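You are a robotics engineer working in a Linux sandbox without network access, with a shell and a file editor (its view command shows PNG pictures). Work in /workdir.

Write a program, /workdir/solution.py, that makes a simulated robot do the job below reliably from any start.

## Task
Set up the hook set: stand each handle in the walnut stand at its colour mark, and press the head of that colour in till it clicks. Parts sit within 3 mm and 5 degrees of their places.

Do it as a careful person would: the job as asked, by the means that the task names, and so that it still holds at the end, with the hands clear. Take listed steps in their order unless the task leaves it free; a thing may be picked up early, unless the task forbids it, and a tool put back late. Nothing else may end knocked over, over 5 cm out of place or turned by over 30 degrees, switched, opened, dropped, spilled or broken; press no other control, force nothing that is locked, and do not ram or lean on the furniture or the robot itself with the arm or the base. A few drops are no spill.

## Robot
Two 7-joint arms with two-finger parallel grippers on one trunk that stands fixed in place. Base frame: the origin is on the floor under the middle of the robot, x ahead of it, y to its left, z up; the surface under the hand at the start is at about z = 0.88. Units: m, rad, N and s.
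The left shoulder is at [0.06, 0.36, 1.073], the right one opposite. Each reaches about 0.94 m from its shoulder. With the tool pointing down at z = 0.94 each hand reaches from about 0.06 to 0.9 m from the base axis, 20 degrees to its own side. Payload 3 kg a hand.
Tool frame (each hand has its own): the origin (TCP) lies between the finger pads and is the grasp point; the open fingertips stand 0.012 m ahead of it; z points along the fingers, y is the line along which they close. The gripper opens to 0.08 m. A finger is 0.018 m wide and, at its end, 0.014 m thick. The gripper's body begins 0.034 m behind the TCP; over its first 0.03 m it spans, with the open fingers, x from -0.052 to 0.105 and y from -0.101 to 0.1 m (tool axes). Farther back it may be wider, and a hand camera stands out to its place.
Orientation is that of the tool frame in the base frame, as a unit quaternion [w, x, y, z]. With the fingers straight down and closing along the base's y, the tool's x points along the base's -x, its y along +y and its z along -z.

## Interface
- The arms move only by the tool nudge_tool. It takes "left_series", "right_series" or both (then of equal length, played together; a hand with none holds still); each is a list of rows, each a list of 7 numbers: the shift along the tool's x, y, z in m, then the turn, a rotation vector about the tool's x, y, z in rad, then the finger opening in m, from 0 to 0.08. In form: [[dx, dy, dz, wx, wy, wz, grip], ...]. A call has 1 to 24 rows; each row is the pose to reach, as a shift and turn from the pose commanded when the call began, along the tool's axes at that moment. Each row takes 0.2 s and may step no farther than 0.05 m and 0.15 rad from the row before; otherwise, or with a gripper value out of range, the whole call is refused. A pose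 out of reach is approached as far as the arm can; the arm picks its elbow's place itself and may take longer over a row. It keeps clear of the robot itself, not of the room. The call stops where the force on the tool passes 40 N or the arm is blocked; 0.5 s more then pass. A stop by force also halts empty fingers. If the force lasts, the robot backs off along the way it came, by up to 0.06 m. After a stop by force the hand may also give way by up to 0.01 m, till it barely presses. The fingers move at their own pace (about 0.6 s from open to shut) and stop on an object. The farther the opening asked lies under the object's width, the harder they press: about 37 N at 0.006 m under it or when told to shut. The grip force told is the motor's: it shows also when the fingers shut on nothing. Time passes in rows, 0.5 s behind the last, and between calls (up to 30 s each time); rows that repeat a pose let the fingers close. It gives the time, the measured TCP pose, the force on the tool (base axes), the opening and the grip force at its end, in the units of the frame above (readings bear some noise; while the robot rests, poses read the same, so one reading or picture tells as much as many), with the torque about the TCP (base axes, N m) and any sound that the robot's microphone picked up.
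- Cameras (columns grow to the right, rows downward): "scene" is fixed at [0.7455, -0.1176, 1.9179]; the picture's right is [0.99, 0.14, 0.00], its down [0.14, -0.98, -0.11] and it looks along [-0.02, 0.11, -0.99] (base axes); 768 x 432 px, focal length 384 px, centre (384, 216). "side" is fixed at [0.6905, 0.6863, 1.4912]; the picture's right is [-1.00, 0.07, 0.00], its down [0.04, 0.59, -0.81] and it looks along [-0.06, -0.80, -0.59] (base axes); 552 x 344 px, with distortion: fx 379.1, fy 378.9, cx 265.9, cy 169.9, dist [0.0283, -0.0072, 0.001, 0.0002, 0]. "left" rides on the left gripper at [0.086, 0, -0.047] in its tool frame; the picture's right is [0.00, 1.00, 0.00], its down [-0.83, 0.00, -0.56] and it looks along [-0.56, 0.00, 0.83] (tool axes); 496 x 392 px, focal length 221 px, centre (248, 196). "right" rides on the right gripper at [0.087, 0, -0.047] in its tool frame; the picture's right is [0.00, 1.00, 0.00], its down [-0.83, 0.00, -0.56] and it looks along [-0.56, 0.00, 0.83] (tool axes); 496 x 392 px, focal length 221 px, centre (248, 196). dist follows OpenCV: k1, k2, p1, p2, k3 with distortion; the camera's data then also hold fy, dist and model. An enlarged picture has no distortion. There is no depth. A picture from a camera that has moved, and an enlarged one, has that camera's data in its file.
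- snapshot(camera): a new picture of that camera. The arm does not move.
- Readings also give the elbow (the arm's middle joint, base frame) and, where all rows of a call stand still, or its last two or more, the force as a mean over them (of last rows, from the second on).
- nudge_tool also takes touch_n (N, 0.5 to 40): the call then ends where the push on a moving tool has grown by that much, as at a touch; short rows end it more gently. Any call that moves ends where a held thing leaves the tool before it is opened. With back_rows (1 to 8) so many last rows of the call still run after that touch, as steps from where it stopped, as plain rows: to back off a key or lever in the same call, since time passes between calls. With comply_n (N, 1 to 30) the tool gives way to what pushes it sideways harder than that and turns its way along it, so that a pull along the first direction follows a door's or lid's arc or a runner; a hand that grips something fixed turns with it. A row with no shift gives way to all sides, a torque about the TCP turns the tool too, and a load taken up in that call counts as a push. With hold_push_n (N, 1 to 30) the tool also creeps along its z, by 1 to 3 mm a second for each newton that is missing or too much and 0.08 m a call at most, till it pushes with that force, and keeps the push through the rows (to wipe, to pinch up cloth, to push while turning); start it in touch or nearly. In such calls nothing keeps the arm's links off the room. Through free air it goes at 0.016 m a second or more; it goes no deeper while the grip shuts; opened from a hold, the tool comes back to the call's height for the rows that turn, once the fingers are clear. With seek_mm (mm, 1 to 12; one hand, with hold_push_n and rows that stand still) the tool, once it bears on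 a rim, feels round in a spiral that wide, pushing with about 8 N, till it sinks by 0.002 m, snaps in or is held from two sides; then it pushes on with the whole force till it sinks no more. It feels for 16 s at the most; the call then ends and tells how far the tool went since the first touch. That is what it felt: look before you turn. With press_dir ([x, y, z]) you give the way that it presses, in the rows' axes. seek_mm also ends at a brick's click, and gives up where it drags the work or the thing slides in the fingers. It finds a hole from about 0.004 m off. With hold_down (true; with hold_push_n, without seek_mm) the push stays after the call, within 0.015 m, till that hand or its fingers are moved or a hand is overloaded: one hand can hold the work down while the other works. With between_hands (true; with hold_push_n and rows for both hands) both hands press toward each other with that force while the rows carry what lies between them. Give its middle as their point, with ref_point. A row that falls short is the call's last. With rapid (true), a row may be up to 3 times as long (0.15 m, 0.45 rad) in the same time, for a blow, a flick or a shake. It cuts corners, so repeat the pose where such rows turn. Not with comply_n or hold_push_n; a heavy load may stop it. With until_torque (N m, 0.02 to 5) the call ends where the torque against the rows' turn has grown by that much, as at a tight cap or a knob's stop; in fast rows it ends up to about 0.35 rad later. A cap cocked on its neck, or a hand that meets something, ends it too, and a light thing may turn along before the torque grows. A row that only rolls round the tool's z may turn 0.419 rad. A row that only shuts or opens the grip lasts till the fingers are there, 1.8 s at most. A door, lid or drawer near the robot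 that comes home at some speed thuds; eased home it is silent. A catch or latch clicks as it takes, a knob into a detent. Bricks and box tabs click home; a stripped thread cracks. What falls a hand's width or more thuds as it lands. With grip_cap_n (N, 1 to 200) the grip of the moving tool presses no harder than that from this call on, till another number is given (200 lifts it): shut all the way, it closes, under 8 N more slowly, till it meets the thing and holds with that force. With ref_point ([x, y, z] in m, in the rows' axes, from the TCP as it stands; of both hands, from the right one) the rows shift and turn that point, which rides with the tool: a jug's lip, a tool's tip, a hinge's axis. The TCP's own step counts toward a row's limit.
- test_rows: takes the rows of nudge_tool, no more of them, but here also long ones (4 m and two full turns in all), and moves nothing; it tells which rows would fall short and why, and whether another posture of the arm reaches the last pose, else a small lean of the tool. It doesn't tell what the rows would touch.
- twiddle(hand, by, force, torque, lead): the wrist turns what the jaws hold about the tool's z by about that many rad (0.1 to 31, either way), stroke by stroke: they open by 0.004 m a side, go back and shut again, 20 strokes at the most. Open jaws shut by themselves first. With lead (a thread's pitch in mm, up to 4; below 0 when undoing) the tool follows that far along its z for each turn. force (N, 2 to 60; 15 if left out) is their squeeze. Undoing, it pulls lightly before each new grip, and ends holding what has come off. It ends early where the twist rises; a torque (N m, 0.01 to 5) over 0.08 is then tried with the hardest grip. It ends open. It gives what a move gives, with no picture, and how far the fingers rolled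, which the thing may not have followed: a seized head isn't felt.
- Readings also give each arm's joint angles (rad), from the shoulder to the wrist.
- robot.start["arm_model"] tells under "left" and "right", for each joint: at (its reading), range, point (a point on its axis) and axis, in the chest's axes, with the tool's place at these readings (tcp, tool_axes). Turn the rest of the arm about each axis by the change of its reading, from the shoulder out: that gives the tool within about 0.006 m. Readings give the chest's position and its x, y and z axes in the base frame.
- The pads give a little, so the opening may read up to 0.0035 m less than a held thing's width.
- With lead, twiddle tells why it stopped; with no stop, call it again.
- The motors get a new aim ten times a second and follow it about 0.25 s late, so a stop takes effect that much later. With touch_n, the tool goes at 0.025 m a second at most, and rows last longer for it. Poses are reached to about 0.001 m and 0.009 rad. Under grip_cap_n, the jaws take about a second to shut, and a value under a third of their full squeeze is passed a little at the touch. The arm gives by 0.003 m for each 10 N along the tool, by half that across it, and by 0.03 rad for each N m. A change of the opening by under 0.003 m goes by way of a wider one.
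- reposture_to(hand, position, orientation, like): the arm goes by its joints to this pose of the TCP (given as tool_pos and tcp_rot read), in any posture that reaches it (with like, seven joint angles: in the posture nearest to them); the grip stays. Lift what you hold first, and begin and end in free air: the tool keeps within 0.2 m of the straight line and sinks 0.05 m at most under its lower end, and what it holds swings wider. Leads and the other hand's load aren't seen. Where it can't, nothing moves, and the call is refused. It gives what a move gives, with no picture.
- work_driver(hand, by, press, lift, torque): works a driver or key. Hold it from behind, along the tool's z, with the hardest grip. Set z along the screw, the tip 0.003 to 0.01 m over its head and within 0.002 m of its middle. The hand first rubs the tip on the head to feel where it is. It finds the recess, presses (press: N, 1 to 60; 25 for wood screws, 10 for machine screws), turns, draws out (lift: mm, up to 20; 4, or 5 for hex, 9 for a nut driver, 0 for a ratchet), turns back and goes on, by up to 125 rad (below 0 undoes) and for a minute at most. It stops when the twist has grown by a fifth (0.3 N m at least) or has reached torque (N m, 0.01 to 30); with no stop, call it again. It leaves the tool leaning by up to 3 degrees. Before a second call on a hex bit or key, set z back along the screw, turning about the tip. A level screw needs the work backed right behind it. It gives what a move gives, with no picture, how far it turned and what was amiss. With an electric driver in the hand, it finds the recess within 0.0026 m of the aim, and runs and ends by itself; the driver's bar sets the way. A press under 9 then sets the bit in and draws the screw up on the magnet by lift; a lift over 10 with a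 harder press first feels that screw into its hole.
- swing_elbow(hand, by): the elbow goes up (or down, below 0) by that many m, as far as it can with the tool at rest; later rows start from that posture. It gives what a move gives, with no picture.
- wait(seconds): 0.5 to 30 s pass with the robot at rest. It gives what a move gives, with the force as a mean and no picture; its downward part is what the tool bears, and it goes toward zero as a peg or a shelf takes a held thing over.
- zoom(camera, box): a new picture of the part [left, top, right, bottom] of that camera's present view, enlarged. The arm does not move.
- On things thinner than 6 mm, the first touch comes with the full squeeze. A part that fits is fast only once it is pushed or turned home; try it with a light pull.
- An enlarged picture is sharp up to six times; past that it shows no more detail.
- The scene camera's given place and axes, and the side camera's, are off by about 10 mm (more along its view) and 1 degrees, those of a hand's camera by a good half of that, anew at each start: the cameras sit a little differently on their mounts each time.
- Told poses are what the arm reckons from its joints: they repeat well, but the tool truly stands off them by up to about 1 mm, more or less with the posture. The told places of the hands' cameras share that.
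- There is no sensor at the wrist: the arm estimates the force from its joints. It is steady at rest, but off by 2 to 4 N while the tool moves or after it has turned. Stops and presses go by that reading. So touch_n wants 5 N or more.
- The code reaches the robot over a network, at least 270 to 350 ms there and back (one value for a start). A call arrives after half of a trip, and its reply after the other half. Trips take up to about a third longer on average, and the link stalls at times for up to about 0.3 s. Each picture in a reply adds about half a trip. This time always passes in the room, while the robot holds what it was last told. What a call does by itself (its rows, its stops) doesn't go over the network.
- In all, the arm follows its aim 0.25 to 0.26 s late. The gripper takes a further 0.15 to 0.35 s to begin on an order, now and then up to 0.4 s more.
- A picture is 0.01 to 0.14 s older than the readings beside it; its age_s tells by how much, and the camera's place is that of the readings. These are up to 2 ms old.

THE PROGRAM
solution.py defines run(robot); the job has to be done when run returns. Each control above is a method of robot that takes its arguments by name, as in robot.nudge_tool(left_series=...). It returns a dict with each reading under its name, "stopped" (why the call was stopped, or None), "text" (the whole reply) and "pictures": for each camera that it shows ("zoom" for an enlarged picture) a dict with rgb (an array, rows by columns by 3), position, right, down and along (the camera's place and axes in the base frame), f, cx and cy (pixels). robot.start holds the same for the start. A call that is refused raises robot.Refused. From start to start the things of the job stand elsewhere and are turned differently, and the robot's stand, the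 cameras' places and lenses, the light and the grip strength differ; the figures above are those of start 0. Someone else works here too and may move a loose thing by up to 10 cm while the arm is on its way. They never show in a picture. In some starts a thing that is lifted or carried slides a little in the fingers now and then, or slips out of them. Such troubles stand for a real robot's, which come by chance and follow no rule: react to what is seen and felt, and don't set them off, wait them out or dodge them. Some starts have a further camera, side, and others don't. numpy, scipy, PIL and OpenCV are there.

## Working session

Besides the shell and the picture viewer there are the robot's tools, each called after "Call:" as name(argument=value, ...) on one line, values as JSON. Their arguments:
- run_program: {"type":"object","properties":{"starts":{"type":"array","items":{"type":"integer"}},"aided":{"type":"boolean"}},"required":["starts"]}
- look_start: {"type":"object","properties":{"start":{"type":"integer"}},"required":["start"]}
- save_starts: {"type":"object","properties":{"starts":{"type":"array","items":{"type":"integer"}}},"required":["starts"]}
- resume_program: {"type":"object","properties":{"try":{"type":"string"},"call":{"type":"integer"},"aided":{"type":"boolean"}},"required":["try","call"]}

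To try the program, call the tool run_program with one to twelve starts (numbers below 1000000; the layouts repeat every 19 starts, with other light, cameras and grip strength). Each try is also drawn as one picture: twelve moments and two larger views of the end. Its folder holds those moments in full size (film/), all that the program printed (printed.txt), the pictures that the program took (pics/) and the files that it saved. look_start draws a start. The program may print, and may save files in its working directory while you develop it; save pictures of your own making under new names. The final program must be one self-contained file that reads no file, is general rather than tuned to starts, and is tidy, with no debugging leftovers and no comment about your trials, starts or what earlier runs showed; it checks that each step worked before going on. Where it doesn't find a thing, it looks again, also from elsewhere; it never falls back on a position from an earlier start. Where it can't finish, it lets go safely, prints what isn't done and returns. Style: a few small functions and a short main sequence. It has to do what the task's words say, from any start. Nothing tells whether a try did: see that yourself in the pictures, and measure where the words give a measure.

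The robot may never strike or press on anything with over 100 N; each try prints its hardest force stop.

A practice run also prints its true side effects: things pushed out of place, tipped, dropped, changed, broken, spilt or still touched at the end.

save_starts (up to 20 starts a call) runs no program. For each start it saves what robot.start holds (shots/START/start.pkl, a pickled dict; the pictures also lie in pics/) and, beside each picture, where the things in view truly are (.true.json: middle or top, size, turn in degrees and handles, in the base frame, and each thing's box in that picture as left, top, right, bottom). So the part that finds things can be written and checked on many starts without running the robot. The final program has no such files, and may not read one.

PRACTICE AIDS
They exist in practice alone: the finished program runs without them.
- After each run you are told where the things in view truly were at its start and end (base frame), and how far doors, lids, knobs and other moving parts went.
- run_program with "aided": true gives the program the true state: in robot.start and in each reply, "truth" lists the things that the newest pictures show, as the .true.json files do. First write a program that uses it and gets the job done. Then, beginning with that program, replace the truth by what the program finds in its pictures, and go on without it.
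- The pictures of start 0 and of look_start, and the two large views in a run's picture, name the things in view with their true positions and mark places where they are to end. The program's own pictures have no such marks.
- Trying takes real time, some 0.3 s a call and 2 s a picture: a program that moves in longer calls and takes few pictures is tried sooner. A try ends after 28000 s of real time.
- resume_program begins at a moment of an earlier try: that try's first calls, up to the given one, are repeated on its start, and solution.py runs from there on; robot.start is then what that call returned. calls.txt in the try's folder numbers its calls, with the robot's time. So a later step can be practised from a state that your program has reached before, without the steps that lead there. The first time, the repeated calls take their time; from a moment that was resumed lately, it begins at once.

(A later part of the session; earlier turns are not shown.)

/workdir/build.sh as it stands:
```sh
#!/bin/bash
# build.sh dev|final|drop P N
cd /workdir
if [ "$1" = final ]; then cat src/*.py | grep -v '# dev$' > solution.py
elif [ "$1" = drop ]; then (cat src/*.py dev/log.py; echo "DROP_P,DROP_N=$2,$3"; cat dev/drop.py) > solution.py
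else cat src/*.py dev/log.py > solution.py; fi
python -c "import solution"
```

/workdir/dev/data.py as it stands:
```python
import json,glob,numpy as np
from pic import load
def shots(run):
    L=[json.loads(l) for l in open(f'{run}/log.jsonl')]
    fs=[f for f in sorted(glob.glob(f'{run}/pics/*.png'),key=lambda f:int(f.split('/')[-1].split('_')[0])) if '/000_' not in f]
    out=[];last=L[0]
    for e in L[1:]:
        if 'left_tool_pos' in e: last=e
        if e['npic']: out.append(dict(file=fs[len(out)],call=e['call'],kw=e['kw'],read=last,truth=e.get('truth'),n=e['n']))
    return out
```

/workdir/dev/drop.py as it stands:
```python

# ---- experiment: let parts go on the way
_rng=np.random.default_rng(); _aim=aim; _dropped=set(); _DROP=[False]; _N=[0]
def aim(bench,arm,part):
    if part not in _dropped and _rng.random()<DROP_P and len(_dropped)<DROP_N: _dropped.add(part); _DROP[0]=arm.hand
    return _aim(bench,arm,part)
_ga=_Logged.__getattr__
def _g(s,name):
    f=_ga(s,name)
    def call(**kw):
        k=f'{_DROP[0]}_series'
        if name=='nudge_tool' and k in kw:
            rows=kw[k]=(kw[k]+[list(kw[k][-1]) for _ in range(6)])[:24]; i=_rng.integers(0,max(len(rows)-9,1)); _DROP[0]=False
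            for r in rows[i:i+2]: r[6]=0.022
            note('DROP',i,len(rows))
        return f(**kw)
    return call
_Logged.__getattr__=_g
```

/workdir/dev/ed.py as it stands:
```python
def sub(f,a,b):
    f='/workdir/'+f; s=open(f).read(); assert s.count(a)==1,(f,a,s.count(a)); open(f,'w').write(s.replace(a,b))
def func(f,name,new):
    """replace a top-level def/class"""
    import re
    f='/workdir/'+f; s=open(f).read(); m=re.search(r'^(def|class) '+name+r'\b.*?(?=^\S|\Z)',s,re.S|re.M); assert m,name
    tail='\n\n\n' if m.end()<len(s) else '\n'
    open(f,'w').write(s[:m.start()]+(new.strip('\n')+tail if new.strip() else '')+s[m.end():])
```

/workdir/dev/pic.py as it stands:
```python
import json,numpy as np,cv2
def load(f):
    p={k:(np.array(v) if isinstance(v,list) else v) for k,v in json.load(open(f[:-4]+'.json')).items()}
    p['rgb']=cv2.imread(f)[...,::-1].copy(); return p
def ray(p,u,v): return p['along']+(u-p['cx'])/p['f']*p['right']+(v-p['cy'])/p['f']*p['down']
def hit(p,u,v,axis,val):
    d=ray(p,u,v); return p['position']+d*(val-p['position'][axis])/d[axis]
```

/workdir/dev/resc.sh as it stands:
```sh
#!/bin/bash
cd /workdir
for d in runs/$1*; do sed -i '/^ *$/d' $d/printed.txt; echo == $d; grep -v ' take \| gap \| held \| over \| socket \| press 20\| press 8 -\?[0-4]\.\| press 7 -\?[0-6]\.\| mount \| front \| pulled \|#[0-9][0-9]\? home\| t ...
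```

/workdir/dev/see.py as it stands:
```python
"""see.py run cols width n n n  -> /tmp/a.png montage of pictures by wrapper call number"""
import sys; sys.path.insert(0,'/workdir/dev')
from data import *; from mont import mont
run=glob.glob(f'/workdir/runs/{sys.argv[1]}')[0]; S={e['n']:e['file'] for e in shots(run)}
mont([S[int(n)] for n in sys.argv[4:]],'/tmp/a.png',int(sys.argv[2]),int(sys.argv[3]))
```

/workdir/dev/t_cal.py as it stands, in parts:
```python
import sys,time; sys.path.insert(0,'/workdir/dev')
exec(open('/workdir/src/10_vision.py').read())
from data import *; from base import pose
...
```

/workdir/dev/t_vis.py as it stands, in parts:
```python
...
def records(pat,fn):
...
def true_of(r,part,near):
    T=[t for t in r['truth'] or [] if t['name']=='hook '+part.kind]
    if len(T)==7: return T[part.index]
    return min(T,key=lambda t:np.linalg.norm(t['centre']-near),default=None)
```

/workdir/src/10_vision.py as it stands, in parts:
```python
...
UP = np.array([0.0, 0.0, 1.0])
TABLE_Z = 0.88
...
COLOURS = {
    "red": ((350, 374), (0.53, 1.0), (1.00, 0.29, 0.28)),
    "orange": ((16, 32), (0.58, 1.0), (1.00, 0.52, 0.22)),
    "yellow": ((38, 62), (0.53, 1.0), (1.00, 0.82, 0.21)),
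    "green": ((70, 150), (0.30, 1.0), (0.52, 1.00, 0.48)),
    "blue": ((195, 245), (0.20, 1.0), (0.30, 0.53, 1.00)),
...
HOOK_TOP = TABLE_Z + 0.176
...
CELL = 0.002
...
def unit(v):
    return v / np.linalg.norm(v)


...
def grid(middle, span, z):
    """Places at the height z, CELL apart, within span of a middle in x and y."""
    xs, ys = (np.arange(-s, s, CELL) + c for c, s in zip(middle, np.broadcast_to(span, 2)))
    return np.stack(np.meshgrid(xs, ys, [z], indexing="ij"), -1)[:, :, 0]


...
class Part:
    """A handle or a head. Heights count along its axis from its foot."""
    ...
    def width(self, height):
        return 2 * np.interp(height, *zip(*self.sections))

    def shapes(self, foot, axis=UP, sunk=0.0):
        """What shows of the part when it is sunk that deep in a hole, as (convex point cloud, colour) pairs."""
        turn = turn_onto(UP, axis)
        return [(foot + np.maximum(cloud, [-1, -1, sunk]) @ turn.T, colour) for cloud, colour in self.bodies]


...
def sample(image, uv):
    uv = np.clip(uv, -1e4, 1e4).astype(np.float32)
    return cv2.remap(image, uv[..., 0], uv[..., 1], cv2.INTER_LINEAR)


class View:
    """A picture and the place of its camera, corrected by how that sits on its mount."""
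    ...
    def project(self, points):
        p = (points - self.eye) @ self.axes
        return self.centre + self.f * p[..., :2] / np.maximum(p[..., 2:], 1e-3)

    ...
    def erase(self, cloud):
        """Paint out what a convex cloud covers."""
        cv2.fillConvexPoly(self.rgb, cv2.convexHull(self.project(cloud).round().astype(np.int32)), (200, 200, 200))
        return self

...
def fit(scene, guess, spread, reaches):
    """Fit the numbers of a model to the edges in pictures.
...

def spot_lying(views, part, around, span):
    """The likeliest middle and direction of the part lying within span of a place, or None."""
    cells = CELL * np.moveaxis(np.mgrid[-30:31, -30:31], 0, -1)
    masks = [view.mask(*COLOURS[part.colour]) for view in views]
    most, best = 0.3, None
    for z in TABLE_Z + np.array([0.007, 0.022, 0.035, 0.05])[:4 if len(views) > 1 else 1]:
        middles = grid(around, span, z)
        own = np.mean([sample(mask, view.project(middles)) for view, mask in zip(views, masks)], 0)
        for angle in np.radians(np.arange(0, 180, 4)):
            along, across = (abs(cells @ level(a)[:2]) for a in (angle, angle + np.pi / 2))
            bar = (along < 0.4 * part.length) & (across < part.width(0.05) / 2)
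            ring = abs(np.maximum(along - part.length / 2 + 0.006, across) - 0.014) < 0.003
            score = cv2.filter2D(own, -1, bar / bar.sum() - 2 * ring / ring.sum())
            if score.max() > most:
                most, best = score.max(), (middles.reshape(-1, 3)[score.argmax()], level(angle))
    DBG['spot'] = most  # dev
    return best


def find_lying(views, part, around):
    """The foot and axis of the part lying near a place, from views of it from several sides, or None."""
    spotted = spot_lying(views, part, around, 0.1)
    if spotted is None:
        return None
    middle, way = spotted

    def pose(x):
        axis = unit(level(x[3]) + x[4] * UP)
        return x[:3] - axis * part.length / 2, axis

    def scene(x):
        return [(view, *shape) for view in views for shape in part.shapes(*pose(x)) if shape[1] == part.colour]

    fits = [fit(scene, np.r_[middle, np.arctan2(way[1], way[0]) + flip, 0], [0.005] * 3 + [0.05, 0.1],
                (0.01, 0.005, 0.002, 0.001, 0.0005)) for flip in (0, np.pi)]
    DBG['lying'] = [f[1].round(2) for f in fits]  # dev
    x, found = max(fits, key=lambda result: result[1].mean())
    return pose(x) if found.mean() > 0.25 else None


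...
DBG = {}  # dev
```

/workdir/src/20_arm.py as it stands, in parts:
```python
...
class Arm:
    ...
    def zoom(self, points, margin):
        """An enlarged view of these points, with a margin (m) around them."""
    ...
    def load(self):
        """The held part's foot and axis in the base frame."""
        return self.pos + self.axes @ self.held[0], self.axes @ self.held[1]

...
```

```bash
cd /workdir && dev/resc.sh 017_start3 260 | head -30; python - <<'EOF'
import json
for l in open('/workdir/runs/017_start2/log.jsonl'):
    e=json.loads(l)
    if e['n']>=69: print(e['n'],e['call'],e.get('stopped'),e['left_tool_pos'],e['left_joint angles'],e['left_finger_gap'],'|',e['right_tool_pos'],e['right_joint angles'],e['right_finger_gap'],[x[:100] for x in e['extra'][:2]])
EOF
```

```text
== runs/017_start3
#174 DROP 12 23
The red head: it is not where it was seen
#311 spotted red head (([0.68 , 0.054, 0.887]), ([0.9613, 0.2756, 0. ])) 0.8029
#321 lying red head (([0.6407, 0.0446, 0.8814]), ([0.7855, 0.2015, 0.5851])) 0.7139 [([0.79, 0.46, 0.77, 0.44, 0.77, 0.5 ]), ([0.06, 0.08, 0.1 , 0.12, 0.08, 0.21])]
#354 spotted red head (([0.68 , 0.05 , 0.887]), ([0.9976, 0.0698, 0. ])) 0.621
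#364 lying red head (([0.6332, 0.0457, 0.8882]), ([ 0.989 , 0.1186, -0.0879])) 0.7588 [([0.6 , 0.62, 0.62, 0.52, 0.73, 0.48]), ([0.12, 0.12, 0.06, 0.12, 0.12, 0.17])]
#367 pick left 0 0 3.1416
#379 meet [0.0004 0.0015 0.0002] [-0.506, 0.215, 0.867, 1.915, 1.679, 1.227, -2.119] [-1.67, -0.363, 1.63, 1.468, 0.887, 1.637, 1.6]
Stopped: it found no way there; nothing moved
#388 unwind right [-2.442, -0.485, 1.84, 1.419, 0.92, 1.848, 1.073]
CRASH Traceback (most recent call last):
 File "solution.py", line 1230, in run
 try: _run(_Logged(robot))
 ~~~~^^^^^^^^^^^^^^^^
 File "solution.py", line 1207, in run
 bench.park(arm)
 ~~~~~~~~~~^^^^^
 File "solution.py", line 636, in park
 arm.reposture(pos, axes)
 ~~~~~~~~~~~~~^^^^^^^^^^^
 File "solution.py", line 505, in reposture
 self.read(self.robot.reposture_to(hand=self.hand, position=pos.tolist(), orientation=orientation.tolist(),
 ~~~~~~~~~~~~~~~~~~~~~~~^^^^^^^^^^^^^^^^^^^^^^^^^^^^^^^^^^^^^^^^^^^^^^^^^^^^^^^^^^^^^^^^^^^^^^^^^
 like=POSTURE))
 ^^^^^^^^^^^^^
 File "solution.py", line 1264, in call
 return f(**kw)
 File "solution.py", line 1226, in call
 x=getattr(s._r,name)(**kw); s._put(name,kw,x); return xTraceback (most recent call last):
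  File "<stdin>", line 4, in <module>
KeyError: 'left_tool_pos'
```

View /workdir/runs/017_start2/film.png

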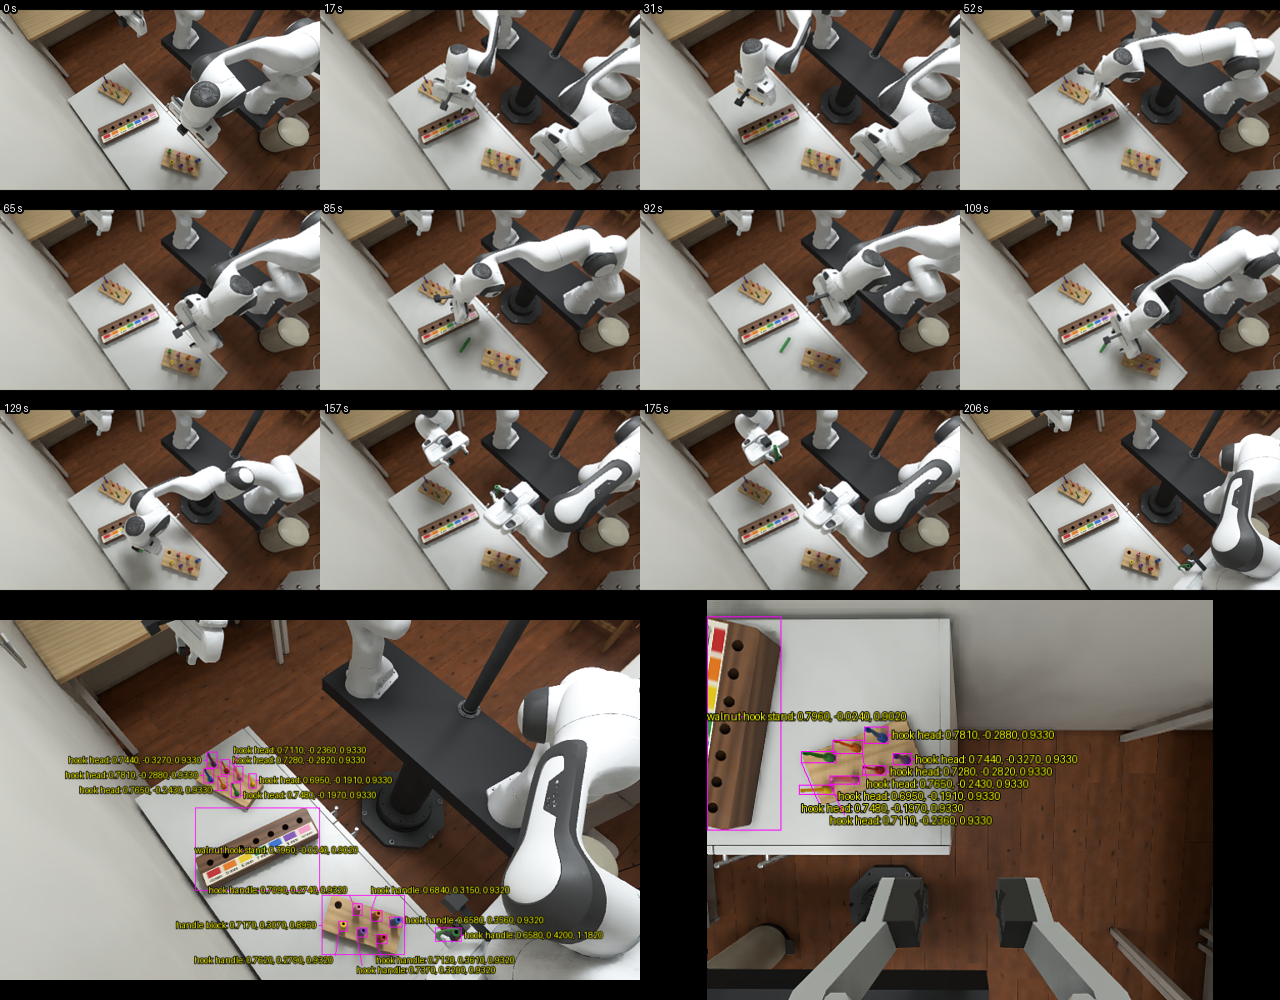

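```bash
cd /workdir && cat > dev/jl.py <<'EOF'
import json,sys,glob
run=glob.glob(f'/workdir/runs/{sys.argv[1]}')[0]; a,b=int(sys.argv[2]),int(sys.argv[3]); hands=sys.argv[4:] or ['left','right']
for l in open(run+'/log.jsonl'):
    e=json.loads(l)
    if a<=e['n']<=b and 'left_tool_pos' in e:
        print(e['n'],e['call'][:5],e.get('stopped'),*[f"| {e[h+'_tool_pos']} {[round(x,2) for x in e[h+'_joint angles']]} {e[h+'_finger_gap']}" for h in hands],[x[:130] for x in e['extra'][:2]])
EOF
python dev/jl.py 017_start2 69 100 | cut -c1-330; python dev/see.py 017_start0 3 420 173 176 179 268 271 274; cp /tmp/a.png /tmp/b.png; grep -n "take yellow head" runs/017_start1/printed.txt
```

```text
70 repos None | [0.5767, 0.1711, 1.2028] [-1.61, -1.15, 1.11, 1.69, 1.06, 1.93, -0.05] 0.0797 | [0.6605, -0.4198, 1.22] [0.41, -0.17, -0.48, 2.04, -0.04, 0.73, -3.21] 0.0799 []
71 nudge None | [0.7865, 0.1335, 1.0932] [-2.4, -1.21, 1.6, 0.7, 1.31, 1.83, 0.32] 0.0797 | [0.6606, -0.4197, 1.2199] [0.41, -0.17, -0.48, 2.04, -0.04, 0.73, -3.21] 0.0799 ["left joints allow a turn about the tool's z of: [4.014, -1.745]"]
72 nudge None | [0.8112, 0.1255, 0.9924] [-2.42, -1.34, 1.67, 0.7, 1.35, 1.69, 0.33] 0.0797 | [0.6605, -0.4197, 1.2201] [0.41, -0.17, -0.48, 2.04, -0.04, 0.73, -3.21] 0.0799 ["left joints allow a turn about the tool's z of: [4.014, -1.745]"]
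73 nudge None | [0.818, 0.1237, 0.9232] [-2.4, -1.42, 1.71, 0.74, 1.37, 1.59, 0.32] 0.0797 | [0.6606, -0.4197, 1.22] [0.41, -0.17, -0.48, 2.04, -0.04, 0.73, -3.21] 0.0799 ["left joints allow a turn about the tool's z of: [3.84, -1.745]"]
74 nudge None | [0.818, 0.123, 0.9189] [-2.4, -1.43, 1.71, 0.74, 1.37, 1.58, 0.31] 0.0312 | [0.6606, -0.4197, 1.22] [0.41, -0.17, -0.48, 2.04, -0.04, 0.73, -3.21] 0.0799 ["left joints allow a turn about the tool's z of: [3.84, -1.745]"]
75 nudge stopped in row 10 (left hand): the force on the tool changed by as much as was asked; the commanded pose now lies on the row's line, as far along as the tool got | [0.8181, 0.1229, 0.8922] [-2.39, -1.46, 1.73, 0.77, 1.38, 1.54, 0.3] 0.0311 | [0.6605, -0.4197, 1.22] [0.41, -0.17, -0.48, 2.04, -0.04, 0.73, -3.21] 0.0799 [
76 nudge None | [0.8181, 0.1228, 0.8922] [-2.39, -1.46, 1.73, 0.77, 1.38, 1.54, 0.3] 0.0155 | [0.6606, -0.4197, 1.22] [0.41, -0.17, -0.48, 2.04, -0.04, 0.73, -3.21] 0.0799 ["left joints allow a turn about the tool's z of: [3.84, -1.745]"]
77 nudge None | [0.7381, 0.1427, 1.1188] [-2.11, -1.14, 1.52, 1.11, 1.19, 1.8, 0.17] 0.0155 | [0.6606, -0.4197, 1.22] [0.41, -0.17, -0.48, 2.04, -0.04, 0.73, -3.22] 0.0799 ["left joints allow a turn about the tool's z of: [3.84, -1.92]"]
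78 nudge None | [0.5762, 0.1707, 1.2027] [-1.59, -1.1, 1.14, 1.69, 1.03, 1.9, -0.03] 0.0155 | [0.6605, -0.4197, 1.2201] [0.41, -0.17, -0.48, 2.04, -0.04, 0.73, -3.21] 0.0799 ["left joints allow a turn about the tool's z of: [4.189, -2.094]"]
79 repos None | [0.62, 0.1234, 1.2817] [-0.63, 0.05, 0.71, 1.93, 1.58, 1.49, -1.97] 0.0155 | [0.6604, -0.4198, 1.2201] [0.41, -0.17, -0.48, 2.04, -0.04, 0.73, -3.21] 0.0799 []
80 repos None | [0.6202, 0.1236, 1.2816] [-0.63, 0.05, 0.71, 1.93, 1.58, 1.49, -1.97] 0.0155 | [0.6202, -0.12, 1.2385] [-0.47, 0.08, 0.56, 1.98, 1.57, 1.48, -2.05] 0.0799 []
81 nudge None | [0.6199, 0.0035, 1.2822] [-0.45, 0.14, 0.81, 1.84, 1.61, 1.21, -1.97] 0.0155 | [0.6199, -0.1199, 1.2386] [-0.47, 0.08, 0.56, 1.98, 1.57, 1.48, -2.05] 0.0799 ["left joints allow a turn about the tool's z of: [1.571, -4.014]"]
82 nudge None | [0.62, 0.0043, 1.2821] [-0.45, 0.14, 0.81, 1.84, 1.61, 1.21, -1.97] 0.0155 | [0.6197, -0.0428, 1.2399] [-0.48, 0.13, 0.75, 1.94, 1.61, 1.29, -2.05] 0.0309 ["right joints allow a turn about the tool's z of: [4.014, -1.571]"]
83 nudge None | [0.6199, 0.004, 1.2822] [-0.45, 0.14, 0.81, 1.84, 1.61, 1.21, -1.97] 0.0155 | [0.6197, -0.003, 1.2393] [-0.42, 0.18, 0.78, 1.89, 1.61, 1.2, -2.05] 0.0309 ["right joints allow a turn about the tool's z of: [4.014, -1.571]"]
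84 nudge None | [0.6197, 0.004, 1.2822] [-0.45, 0.14, 0.81, 1.84, 1.62, 1.21, -1.97] 0.0155 | [0.6199, -0.0031, 1.2393] [-0.42, 0.18, 0.78, 1.89, 1.61, 1.2, -2.05] 0.0155 ["right joints allow a turn about the tool's z of: [4.014, -1.571]"]
85 nudge None | [0.6198, 0.004, 1.2822] [-0.45, 0.14, 0.81, 1.84, 1.62, 1.21, -1.97] 0.0274 | [0.6197, -0.0031, 1.2393] [-0.42, 0.18, 0.78, 1.89, 1.61, 1.2, -2.05] 0.0155 ["left joints allow a turn about the tool's z of: [1.571, -4.014]"]
86 nudge None | [0.6197, 0.1233, 1.2819] [-0.59, 0.04, 0.67, 1.93, 1.58, 1.49, -1.97] 0.0274 | [0.6197, -0.003, 1.2393] [-0.42, 0.18, 0.78, 1.89, 1.61, 1.2, -2.05] 0.0155 ["left joints allow a turn about the tool's z of: [1.571, -4.014]"]
87 nudge None | [0.6197, 0.1232, 1.2819] [-0.59, 0.04, 0.67, 1.93, 1.58, 1.49, -1.97] 0.0274 | [0.6196, -0.1234, 1.2389] [-0.57, 0.09, 0.65, 1.98, 1.56, 1.48, -2.05] 0.0155 ["right joints allow a turn about the tool's z of: [4.014, -1.571]"]
88 repos None | [0.6197, 0.1233, 1.2819] [-0.59, 0.04, 0.67, 1.93, 1.58, 1.49, -1.97] 0.0274 | [0.6196, -0.1234, 1.2389] [-0.57, 0.08, 0.65, 1.98, 1.56, 1.48, -2.05] 0.0155 []
89 repos None | [0.6205, 0.12, 1.3034] [-1.72, -0.34, 1.68, 1.43, 0.87, 1.65, 1.62] 0.0274 | [0.6199, -0.1231, 1.2387] [-0.56, 0.09, 0.65, 1.98, 1.56, 1.47, -2.05] 0.0155 []
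90 nudge None | [0.6206, 0.1198, 1.3035] [-1.72, -0.34, 1.68, 1.43, 0.87, 1.65, 1.62] 0.0274 | [0.6205, -0.0029, 1.2388] [-0.39, 0.18, 0.75, 1.89, 1.62, 1.21, -2.05] 0.0155 ["right joints allow a turn about the tool's z of: [4.014, -1.571]"]
91 nudge None | [0.62, 0.0217, 1.339] [-1.89, -0.49, 1.84, 1.14, 1.02, 1.73, 1.81] 0.0286 | [0.6204, -0.0026, 1.2388] [-0.39, 0.18, 0.75, 1.89, 1.62, 1.2, -2.05] 0.0155 ["left joints allow a turn about the tool's z of: [5.585, -0.175]"]
92 nudge None | [0.6203, 0.0015, 1.304] [-1.81, -0.51, 1.83, 1.24, 1.02, 1.65, 1.77] 0.0286 | [0.6204, -0.0025, 1.2388] [-0.39, 0.18, 0.75, 1.89, 1.62, 1.2, -2.05] 0.0155 ["left joints allow a turn about the tool's z of: [5.411, -0.349]"]
93 nudge None | [0.6203, 0.0016, 1.304] [-1.81, -0.51, 1.83, 1.24, 1.02, 1.65, 1.77] 0.0144 | [0.6204, -0.0025, 1.2388] [-0.39, 0.18, 0.75, 1.89, 1.62, 1.2, -2.05] 0.0155 ["left joints allow a turn about the tool's z of: [5.411, -0.349]"]
94 nudge None | [0.6203, 0.0015, 1.3039] [-1.81, -0.51, 1.83, 1.24, 1.02, 1.65, 1.77] 0.0144 | [0.6204, -0.0025, 1.2388] [-0.39, 0.18, 0.75, 1.89, 1.62, 1.2, -2.05] 0.0276 ["right joints allow a turn about the tool's z of: [4.014, -1.571]"]
95 nudge None | [0.6203, 0.0015, 1.3039] [-1.81, -0.51, 1.83, 1.24, 1.02, 1.65, 1.77] 0.0144 | [0.6196, -0.1228, 1.2393] [-0.53, 0.08, 0.62, 1.98, 1.57, 1.48, -2.05] 0.0276 ["right joints allow a turn about the tool's z of: [4.014, -1.571]"]
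96 nudge None | [0.6203, 0.1213, 1.3036] [-1.71, -0.34, 1.68, 1.44, 0.87, 1.65, 1.62] 0.0144 | [0.6199, -0.1228, 1.2391] [-0.53, 0.08, 0.62, 1.98, 1.57, 1.48, -2.05] 0.0276 ["left joints allow a turn about the tool's z of: [5.411, -0.524]"]
97 repos None | [0.6207, 0.1216, 1.3036] [-1.71, -0.34, 1.67, 1.44, 0.87, 1.64, 1.62] 0.0144 | [0.6605, -0.4202, 1.2197] [0.19, -0.16, -0.28, 2.04, 0.01, 0.73, -3.25] 0.0276 []
99 nudge None | [0.6579, 0.4203, 1.2202] [-2.43, -0.47, 1.84, 1.43, 0.91, 1.84, 1.08] 0.0144 | [0.66, -0.42, 1.2198] [0.19, -0.16, -0.28, 2.05, 0.01, 0.73, -3.25] 0.0276 ["left joints allow a turn about the tool's z of: [4.712, -1.047]"]
112:#365 take yellow head [ 0.7905 -0.2234  0.891 ] [0.7708 0.4583]
117:#377 take yellow head None [0.25 0.  ]
134:#417 take yellow head None [0.25 0.  ]
137:#423 take yellow head None [0.3125 0.    ]
140:#429 take yellow head None [0.25 0.  ]
```

View /tmp/b.png

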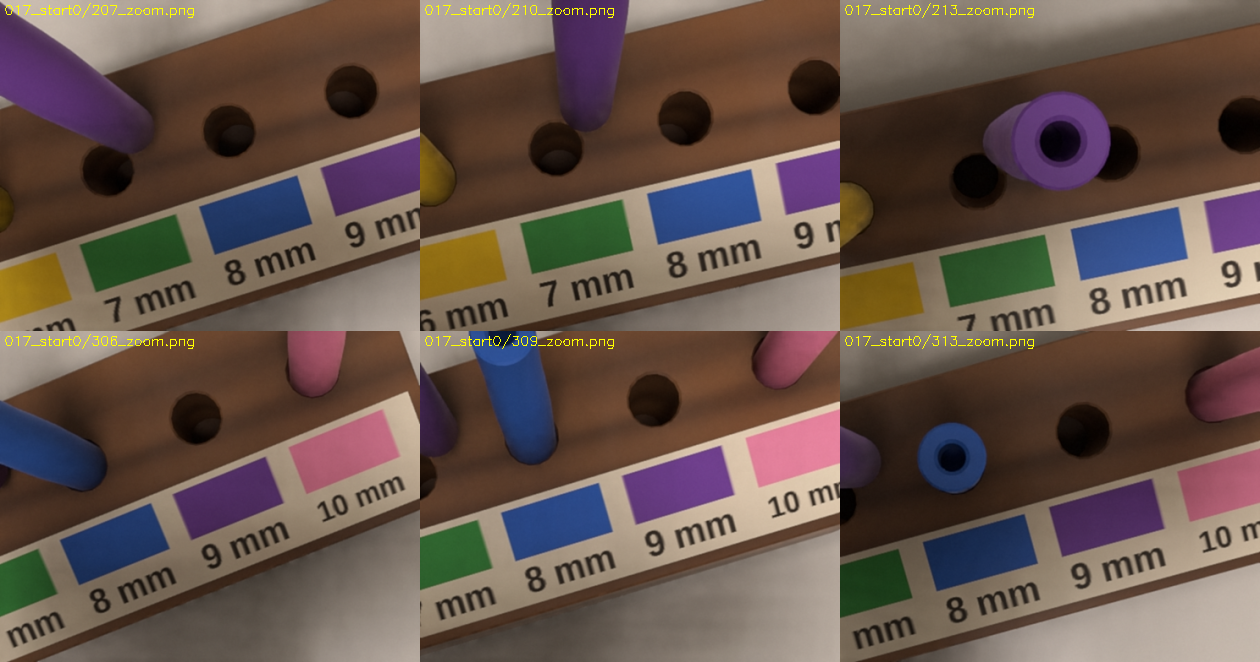

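```bash
cd /workdir && cat dev/t_vis.py dev/data.py; python - <<'EOF'
from PIL import Image
import glob
for f in sorted(glob.glob('/workdir/runs/017_start2/pics/*zoom.png'))[:8]: print(f,Image.open(f).size)
EOF
```

```text
"""replay recorded vision calls with the present code"""
import sys,pickle,time; sys.path.insert(0,'/workdir/dev'); sys.path.insert(0,'/workdir')
from solution import *
import solution as SOL
from data import *; from base import pose as tool_pose
def draw(view,shapes,k=1):
    im=cv2.resize(np.clip(view.rgb[...,::-1]*1.3,0,255).astype(np.uint8),None,fx=k,fy=k,interpolation=cv2.INTER_CUBIC)
    for c,col in shapes:
        w,n=outline(view,c)
        for u in view.project(w@c): cv2.circle(im,tuple(np.round(((u+.5)*k-.5)*16).astype(int)),14,(255,255,0),-1,cv2.LINE_AA,4)
    return im
def records(pat,fn):
    for run in sorted(glob.glob('/workdir/runs/'+pat)):
        S={e['n']:e for e in shots(run)}
        try: f=open(run+'/vis.pkl','rb')
        except OSError: continue
        while True:
            try: r=pickle.load(f)
            except EOFError: break
            if r['fn']!=fn: continue
            e=S[r['src'][0]]; r['view']=View(load(e['file']),*r['src'][1:]); r['e']=e; r['id']='%s#%d'%(run.split('/')[-1],r['src'][0])
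            r['args']=[Part(*a) if isinstance(a,tuple) and isinstance(a[0],str) else a for a in r['args']]
            yield r
def true_of(r,part,near):
    T=[t for t in r['truth'] or [] if t['name']=='hook '+part.kind]
    if len(T)==7: return T[part.index]
    return min(T,key=lambda t:np.linalg.norm(t['centre']-near),default=None)
import json,glob,numpy as np
from pic import load
def shots(run):
    L=[json.loads(l) for l in open(f'{run}/log.jsonl')]
    fs=[f for f in sorted(glob.glob(f'{run}/pics/*.png'),key=lambda f:int(f.split('/')[-1].split('_')[0])) if '/000_' not in f]
    out=[];last=L[0]
    for e in L[1:]:
        if 'left_tool_pos' in e: last=e
        if e['npic']: out.append(dict(file=fs[len(out)],call=e['call'],kw=e['kw'],read=last,truth=e.get('truth'),n=e['n']))
    return out
/workdir/runs/017_start2/pics/046_zoom.png (496, 392)
/workdir/runs/017_start2/pics/048_zoom.png (496, 392)
/workdir/runs/017_start2/pics/061_zoom.png (496, 392)
/workdir/runs/017_start2/pics/065_zoom.png (496, 392)
/workdir/runs/017_start2/pics/068_zoom.png (496, 392)
/workdir/runs/017_start2/pics/072_zoom.png (496, 392)
/workdir/runs/017_start2/pics/076_zoom.png (496, 392)
/workdir/runs/017_start2/pics/079_zoom.png (496, 392)
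```

```bash
cd /workdir && cp -r src src_rescue1 && python - <<'EOF'
import sys; sys.path.insert(0,'dev')
from ed import *
func('src/10_vision.py','spot_lying','''
def spot_loose(views, part, around, span):
    """The likeliest middle and direction of the part in any pose within span of a place, or None."""
    masks = [view.mask(*COLOURS[part.colour]) for view in views]
    cells = np.vstack([grid(around, span, z)[::2, ::2] for z in np.arange(TABLE_Z + 0.003, HOOK_TOP, 2 * CELL)])
    cells = cells[np.min([sample(mask, view.project(cells)) for view, mask in zip(views, masks)], 0) > 0.5]
    if len(cells) < 8:
        return None
    a, b = np.random.default_rng(0).choice(cells, (2, 30000, 1))
    middles, ways = (a + b) / 2, unit(b - a + 1e-6)
    along, across = np.mgrid[-0.35:0.35:8j, -2:3].reshape(2, -1, 1)
    inside = abs(across[:, 0]) < 2
    across = across * np.where(inside, 0.3 * part.width(0.05), 0.0065)[:, None]
    scores = []
    for view, mask in zip(views, masks):
        points = middles + along * part.length * ways + across * unit(np.cross(ways, middles - view.eye))
        shown = sample(mask, view.project(points))
        scores.append(shown[:, inside].mean(1) - shown[:, ~inside].mean(1))
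    score = np.mean(scores, 0)
    DBG['spot'] = score.max(), len(cells)  # dev
    return (middles[score.argmax(), 0], ways[score.argmax(), 0]) if score.max() > 0.4 else None
''')
func('src/10_vision.py','find_lying','''
def fit_loose(views, part, middle, way):
    """The foot and axis of a part that was spotted there, whichever way round it is, or None."""
    def scene(x):
        return [(view, *shape) for view in views for shape in part.shapes(x[:3], unit(x[3:] - x[:3]))]

    fits = [fit(scene, np.r_[middle - (0.5 + hidden) * half, middle + (0.5 - hidden) * half], [0.005] * 6,
                (0.008, 0.004, 0.002, 0.001, 0.0005))
            for half in (part.length * way, -part.length * way) for hidden in (0, 0.12, 0.24)]
    DBG['lying'] = [round(f[1].mean(), 2) for f in fits]  # dev
    x, found = max(fits, key=lambda result: result[1].mean())
    return (x[:3], unit(x[3:] - x[:3])) if found.mean() > 0.2 else None
''')
sub('src/10_vision.py',"return v / np.linalg.norm(v)","return v / np.linalg.norm(v, axis=-1, keepdims=True)")
sub('dev/t_vis.py',"""            e=S[r['src'][0]]; r['view']=View(load(e['file']),*r['src'][1:]);""","""            if isinstance(r['src'],list): r['views']=[View(load(S[s[0]]['file']),*s[1:]) for s in r['src']]; r['src']=r['src'][-1]
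            e=S[r['src'][0]]; r['view']=View(load(e['file']),*r['src'][1:]);""")
EOF
./build.sh dev; cat > dev/t_loose.py <<'EOF'
from t_vis import *
seen=set()
for r in records(sys.argv[1],sys.argv[2]):
    part=r['args'][0]; around=r['args'][1]
    key=(r['id'].split('#')[0],str(part),tuple((around*50).round()))
    if key in seen: continue
    seen.add(key)
    t=time.time(); s=spot_loose(r['views'],part,around,0.12); t1=time.time()
    p=s and fit_loose(r['views'],part,*s)
    T=true_of(r,part,s[0] if s else around)
    print(r['id'],part,around,DBG.pop('spot',None),s and s[1].round(2),p and ((p[0]+p[1]*part.length/2-T['centre'])*1000).round(1),p and p[1].round(2),[float(x) for x in DBG.pop('lying',[])],'%.1f %.1f'%(t1-t,time.time()-t1))
EOF
cd dev && python t_loose.py '017*' find_lying
```

```text
017_start0#66 green handle [0.668 0.18  0.887] (np.float32(1.0), 569) [-0.98  0.19  0.09] [-1.8 -0.6 -0.8] [-0.98  0.2   0.  ] [0.45, 0.37, 0.3, 0.39, 0.24, 0.23] 0.4 0.5
017_start0#179 purple handle [ 0.734 -0.02   0.887] (np.float32(1.0), 464) [0. 0. 1.] [-0.9 -1.1  0.6] [-0.01  0.    1.  ] [0.43, 0.43, 0.43, 0.21, 0.21, 0.21] 0.3 0.7
017_start0#198 purple handle [0.766 0.014 0.887] (np.float32(1.0), 327) [0. 0. 1.] [-0.6 -1.2  0.9] [-0. -0.  1.] [0.45, 0.45, 0.46, 0.2, 0.2, 0.19] 0.3 0.6
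017_start0#212 purple handle [0.738 0.054 0.887] (np.float32(0.88507754), 229) [-0.09  0.18  0.98] None None [0.11, 0.13, 0.12, 0.11, 0.1, 0.08] 0.3 0.6
017_start0#231 purple handle [ 0.77  -0.004  0.887] (np.float32(1.0), 440) [0.   0.06 1.  ] [-1.  -1.1 -0.2] [-0. -0.  1.] [0.47, 0.47, 0.23, 0.19, 0.2, 0.19] 0.3 0.7
017_start0#274 blue handle [ 0.752 -0.068  0.887] (np.float32(0.92969424), 667) [-0.13 -0.19  0.97] None None [0.1, 0.1, 0.12, 0.15, 0.14, 0.12] 0.4 0.5
017_start0#294 blue handle [ 0.76  -0.028  0.887] (np.float32(1.0), 722) [0. 0. 1.] [-0.7 -1.8 -0.6] [-0.  0.  1.] [0.61, 0.63, 0.09, 0.2, 0.18, 0.19] 0.3 0.6
017_start0#322 blue handle [0.732 0.018 0.887] (np.float32(0.86625165), 205) [-0.1   0.1   0.99] None None [0.14, 0.15, 0.15, 0.1, 0.13, 0.11] 0.3 0.6
017_start0#335 blue handle [ 0.766 -0.036  0.887] (np.float32(1.0), 752) [-0.04  0.04 -1.  ] [-0.8 -1.7 -0.6] [-0.  0.  1.] [0.14, 0.14, 0.11, 0.76, 0.76, 0.76] 0.3 0.8
017_start0#411 purple handle [ 0.768 -0.004  0.887] (np.float32(1.0), 469) [ 0.05  0.   -1.  ] [-1.  -1.1 -0.3] [-0. -0.  1.] [0.15, 0.17, 0.2, 0.46, 0.27, 0.1] 0.4 0.7
017_start0#544 purple handle [0.738 0.048 0.887] (np.float32(0.9861111), 220) [ 0.07 -0.07 -0.99] [-0.6 -1.1  1. ] [-0. -0.  1.] [0.17, 0.14, 0.22, 0.46, 0.46, 0.46] 0.4 0.8
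017_start0#587 blue handle [ 0.752 -0.07   0.887] (np.float32(0.934455), 657) [-0.11 -0.22  0.97] [ 2.6  2.3 -4.6] [-0.09 -0.1   0.99] [0.07, 0.1, 0.21, 0.15, 0.15, 0.1] 0.4 0.6
017_start0#692 blue handle [ 0.774 -0.026  0.887] (np.float32(1.0), 503) [-0.04  0.   -1.  ] [-0.8 -1.4 -0.7] [-0.  0.  1.] [0.23, 0.19, 0.21, 0.73, 0.74, 0.74] 0.3 0.5
017_start0#719 blue handle [ 0.73  -0.004  0.887] (np.float32(0.85785586), 479) [ 0.08 -0.08 -0.99] None None [0.11, 0.11, 0.09, 0.1, 0.11, 0.06] 0.3 0.6
017_start2#66 green handle [0.802 0.118 0.887] (np.float32(1.0), 607) [-0.9 -0.3  0.3] [ 0.9 -0.7 -0.3] [ 0.95  0.3  -0.01] [0.32, 0.24, 0.24, 0.38, 0.39, 0.34] 0.3 0.5
017_start3#321 red head [0.68  0.054 0.887] (np.float32(0.9934489), 137) [0.16 0.   0.99] None None [0.19, 0.18, 0.19, 0.18, 0.19, 0.1] 0.3 0.6
```

```bash
cd /workdir && python - <<'EOF'
import sys; sys.path.insert(0,'dev')
from ed import *
func('src/10_vision.py','spot_loose','''
def spot_loose(views, part, around, span):
    """The likeliest middle and direction of the part in any pose within span of a place, or None."""
    masks = [view.mask(*COLOURS[part.colour]) for view in views]
    cells = np.vstack([grid(around, span, z)[::2, ::2] for z in np.arange(TABLE_Z + 0.003, HOOK_TOP, 2 * CELL)])
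    cells = cells[np.min([sample(mask, view.project(cells)) for view, mask in zip(views, masks)], 0) > 0.5]
    if len(cells) < 8:
        return None
    a, b = np.random.default_rng(0).choice(cells, (2, 30000, 1))
    middles, ways = (a + b) / 2, unit(b - a + 1e-6)
    along, across = np.mgrid[-0.4:0.4:8j, -2:3].reshape(2, -1, 1)
    inside, score = abs(across[:, 0]) < 2, 0
    across = across * 0.35 * part.width(0.05) + 0.002 * np.trunc(across / 2)
    for view, mask in zip(views, masks):
        points = middles + along * part.length * ways + across * unit(np.cross(ways, middles - view.eye))
        shown = sample(mask, view.project(points)) / len(views)
        score += shown[:, inside].mean(1) - shown[:, ~inside].mean(1)
    best = score > 0.95 * score.max()
    DBG['spot'] = score.max(), len(cells)  # dev
    if score.max() < 0.4:
        return None
    return middles[best, 0].mean(0), np.linalg.svd(ways[best, 0], full_matrices=False)[2][0]
''')
sub('src/10_vision.py',"(0, 0.12, 0.24)","(0, 0.15)")
sub('dev/t_loose.py',"    t=time.time()","""    if part.kind=='head':
        H=Part('handle',part.colour); c=true_of(r,H,around)['centre']
        for T in r['truth']:
            if T['name']=='hook handle':
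                for v in r['views']: v.erase(T['centre']-.046*UP+H.bulk)
    t=time.time()""")
EOF
./build.sh dev; cd dev && python t_loose.py '017*' find_lying
```

```text
017_start0#66 green handle [0.668 0.18  0.887] (np.float32(1.0000001), 569) [ 0.98 -0.19  0.02] [-1.8 -0.6 -0.9] [-0.98  0.2   0.  ] [0.4, 0.24, 0.45, 0.32] 0.4 0.3
017_start0#179 purple handle [ 0.734 -0.02   0.887] (np.float32(0.9708661), 464) [-0.03 -0.03  1.  ] [-0.9 -1.1  0.6] [-0.01  0.    1.  ] [0.43, 0.43, 0.2, 0.21] 0.3 0.4
017_start0#198 purple handle [0.766 0.014 0.887] (np.float32(1.0000001), 327) [-0.    0.01 -1.  ] [-0.6 -1.2  0.9] [-0. -0.  1.] [0.16, 0.24, 0.46, 0.45] 0.3 0.4
017_start0#212 purple handle [0.738 0.054 0.887] (np.float32(0.80208343), 229) [-0.03  0.    1.  ] [-0.5 -1.1  0.9] [0. 0. 1.] [0.41, 0.41, 0.16, 0.16] 0.3 0.4
017_start0#231 purple handle [ 0.77  -0.004  0.887] (np.float32(1.0000001), 440) [-0.01 -0.   -1.  ] [-1.  -1.1 -0.2] [-0. -0.  1.] [0.18, 0.2, 0.47, 0.24] 0.3 0.4
017_start0#274 blue handle [ 0.752 -0.068  0.887] (np.float32(0.8988513), 667) [-0.1  -0.2   0.97] None None [0.1, 0.12, 0.17, 0.16] 0.3 0.4
017_start0#294 blue handle [ 0.76  -0.028  0.887] (np.float32(0.9861113), 722) [-0.   -0.02 -1.  ] [-0.7 -1.8 -0.6] [-0.  0.  1.] [0.21, 0.2, 0.62, 0.62] 0.4 0.4
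017_start0#322 blue handle [0.732 0.018 0.887] (np.float32(0.79774314), 205) [ 0.1  -0.16 -0.98] [ 3.8 -4.2  0.1] [-0.1   0.06  0.99] [0.15, 0.13, 0.13, 0.33] 0.3 0.4
017_start0#335 blue handle [ 0.766 -0.036  0.887] (np.float32(0.97222245), 752) [-0.01 -0.01  1.  ] [-0.8 -1.7 -0.6] [-0.  0.  1.] [0.76, 0.75, 0.17, 0.21] 0.3 0.3
017_start0#411 purple handle [ 0.768 -0.004  0.887] (np.float32(1.0000001), 469) [-0.01  0.   -1.  ] [-1.  -1.1 -0.2] [-0. -0.  1.] [0.23, 0.19, 0.45, 0.26] 0.4 0.5
017_start0#544 purple handle [0.738 0.048 0.887] (np.float32(0.9381511), 220) [ 0.07 -0.07 -0.99] [-0.6 -1.1  1. ] [-0. -0.  1.] [0.16, 0.16, 0.46, 0.46] 0.3 0.4
017_start0#587 blue handle [ 0.752 -0.07   0.887] (np.float32(0.8989666), 657) [-0.1  -0.22  0.97] [ 2.6  2.2 -3.9] [-0.08 -0.1   0.99] [0.09, 0.22, 0.18, 0.15] 0.3 0.4
017_start0#692 blue handle [ 0.774 -0.026  0.887] (np.float32(0.972358), 503) [-0.    0.03  1.  ] [-0.8 -1.4 -0.7] [-0.  0.  1.] [0.73, 0.73, 0.2, 0.14] 0.4 0.4
017_start0#719 blue handle [ 0.73  -0.004  0.887] (np.float32(0.80711544), 479) [ 0.2  -0.23 -0.95] None None [0.11, 0.1, 0.11, 0.08] 0.3 0.4
017_start2#66 green handle [0.802 0.118 0.887] (np.float32(1.0000001), 607) [ 0.95  0.3  -0.03] [ 2.8 -0.  -0.4] [ 0.95  0.3  -0.01] [0.38, 0.36, 0.33, 0.33] 0.3 0.3
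017_start3#321 red head [0.68  0.054 0.887] (np.float32(0.6801352), 137) [0.67 0.16 0.73] [1.1 1.1 0.3] [0.79 0.2  0.58] [0.63, 0.62, 0.18, 0.19] 0.4 0.4
```

```bash
cd /workdir && python - <<'EOF'
import sys; sys.path.insert(0,'dev')
from ed import *
sub('src/10_vision.py',"""        return [(view, *shape) for view in views for shape in part.shapes(x[:3], unit(x[3:] - x[:3]))]
""","""        shapes = part.shapes(x[:3], unit(x[3:] - x[:3]))
        return [(view, cloud, colour) for view in views for cloud, colour in shapes if colour == part.colour]
""")
sub('src/10_vision.py',"unit(x[3:] - x[:3])) if found.mean() > 0.2 else","unit(x[3:] - x[:3])) if found.mean() > 0.25 else")
EOF
./build.sh dev; cd dev && python t_loose.py '017*' find_lying
```

```text
017_start0#66 green handle [0.668 0.18  0.887] (np.float32(1.0000001), 569) [ 0.98 -0.19  0.02] [-0.4 -1.  -1.2] [-0.98  0.19 -0.01] [0.52, 0.47, 0.75, 0.63] 0.4 0.1
017_start0#179 purple handle [ 0.734 -0.02   0.887] (np.float32(0.9708661), 464) [-0.03 -0.03  1.  ] [-0.9 -1.1  0.6] [-0.01  0.    1.  ] [0.52, 0.41, 0.33, 0.43] 0.3 0.2
017_start0#198 purple handle [0.766 0.014 0.887] (np.float32(1.0000001), 327) [-0.    0.01 -1.  ] [-0.6 -1.2  0.9] [-0. -0.  1.] [0.47, 0.47, 0.56, 0.58] 0.3 0.3
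017_start0#212 purple handle [0.738 0.054 0.887] (np.float32(0.80208343), 229) [-0.03  0.    1.  ] [-0.5 -1.1  0.9] [0. 0. 1.] [0.49, 0.38, 0.36, 0.32] 0.3 0.3
017_start0#231 purple handle [ 0.77  -0.004  0.887] (np.float32(1.0000001), 440) [-0.01 -0.   -1.  ] [-1.  -1.1 -0.2] [-0. -0.  1.] [0.42, 0.4, 0.6, 0.62] 0.4 0.2
017_start0#274 blue handle [ 0.752 -0.068  0.887] (np.float32(0.8988513), 667) [-0.1  -0.2   0.97] [ -0.8  -1.3 -11.8] [-0.   -0.01 -1.  ] [0.19, 0.22, 0.32, 0.51] 0.3 0.2
017_start0#294 blue handle [ 0.76  -0.028  0.887] (np.float32(0.9861113), 722) [-0.   -0.02 -1.  ] [-0.8 -1.8 -0.4] [-0.  0.  1.] [0.32, 0.33, 0.44, 0.44] 0.3 0.2
017_start0#322 blue handle [0.732 0.018 0.887] (np.float32(0.79774314), 205) [ 0.1  -0.16 -0.98] [-0.8 -1.4 -6.1] [-0.  0. -1.] [0.31, 0.06, 0.31, 0.13] 0.3 0.2
017_start0#335 blue handle [ 0.766 -0.036  0.887] (np.float32(0.97222245), 752) [-0.01 -0.01  1.  ] [-0.8 -1.7 -0.5] [-0.  0.  1.] [0.53, 0.54, 0.37, 0.17] 0.4 0.2
017_start0#411 purple handle [ 0.768 -0.004  0.887] (np.float32(1.0000001), 469) [-0.01  0.   -1.  ] [-1.  -1.1 -0.3] [-0. -0.  1.] [0.38, 0.38, 0.59, 0.6] 0.3 0.2
017_start0#544 purple handle [0.738 0.048 0.887] (np.float32(0.9381511), 220) [ 0.07 -0.07 -0.99] [-0.6 -1.1  1. ] [-0. -0.  1.] [0.4, 0.38, 0.6, 0.32] 0.3 0.3
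017_start0#587 blue handle [ 0.752 -0.07   0.887] (np.float32(0.8989666), 657) [-0.1  -0.22  0.97] [  4.    3.9 -24.2] [ 0.11  0.12 -0.99] [0.17, 0.21, 0.3, 0.22] 0.3 0.2
017_start0#692 blue handle [ 0.774 -0.026  0.887] (np.float32(0.972358), 503) [-0.    0.03  1.  ] [-0.8 -1.4 -0.5] [-0.  0.  1.] [0.48, 0.49, 0.26, 0.24] 0.3 0.2
017_start0#719 blue handle [ 0.73  -0.004  0.887] (np.float32(0.80711544), 479) [ 0.2  -0.23 -0.95] None None [0.15, 0.2, 0.1, 0.1] 0.3 0.2
017_start2#66 green handle [0.802 0.118 0.887] (np.float32(1.0000001), 607) [ 0.95  0.3  -0.03] [ 0.9 -0.7 -0.3] [ 0.95  0.3  -0.01] [0.78, 0.69, 0.49, 0.49] 0.4 0.2
017_start3#321 red head [0.68  0.054 0.887] (np.float32(0.6801352), 137) [0.67 0.16 0.73] [1.1 1.1 0.3] [0.79 0.2  0.58] [0.63, 0.62, 0.18, 0.19] 0.3 0.3
```

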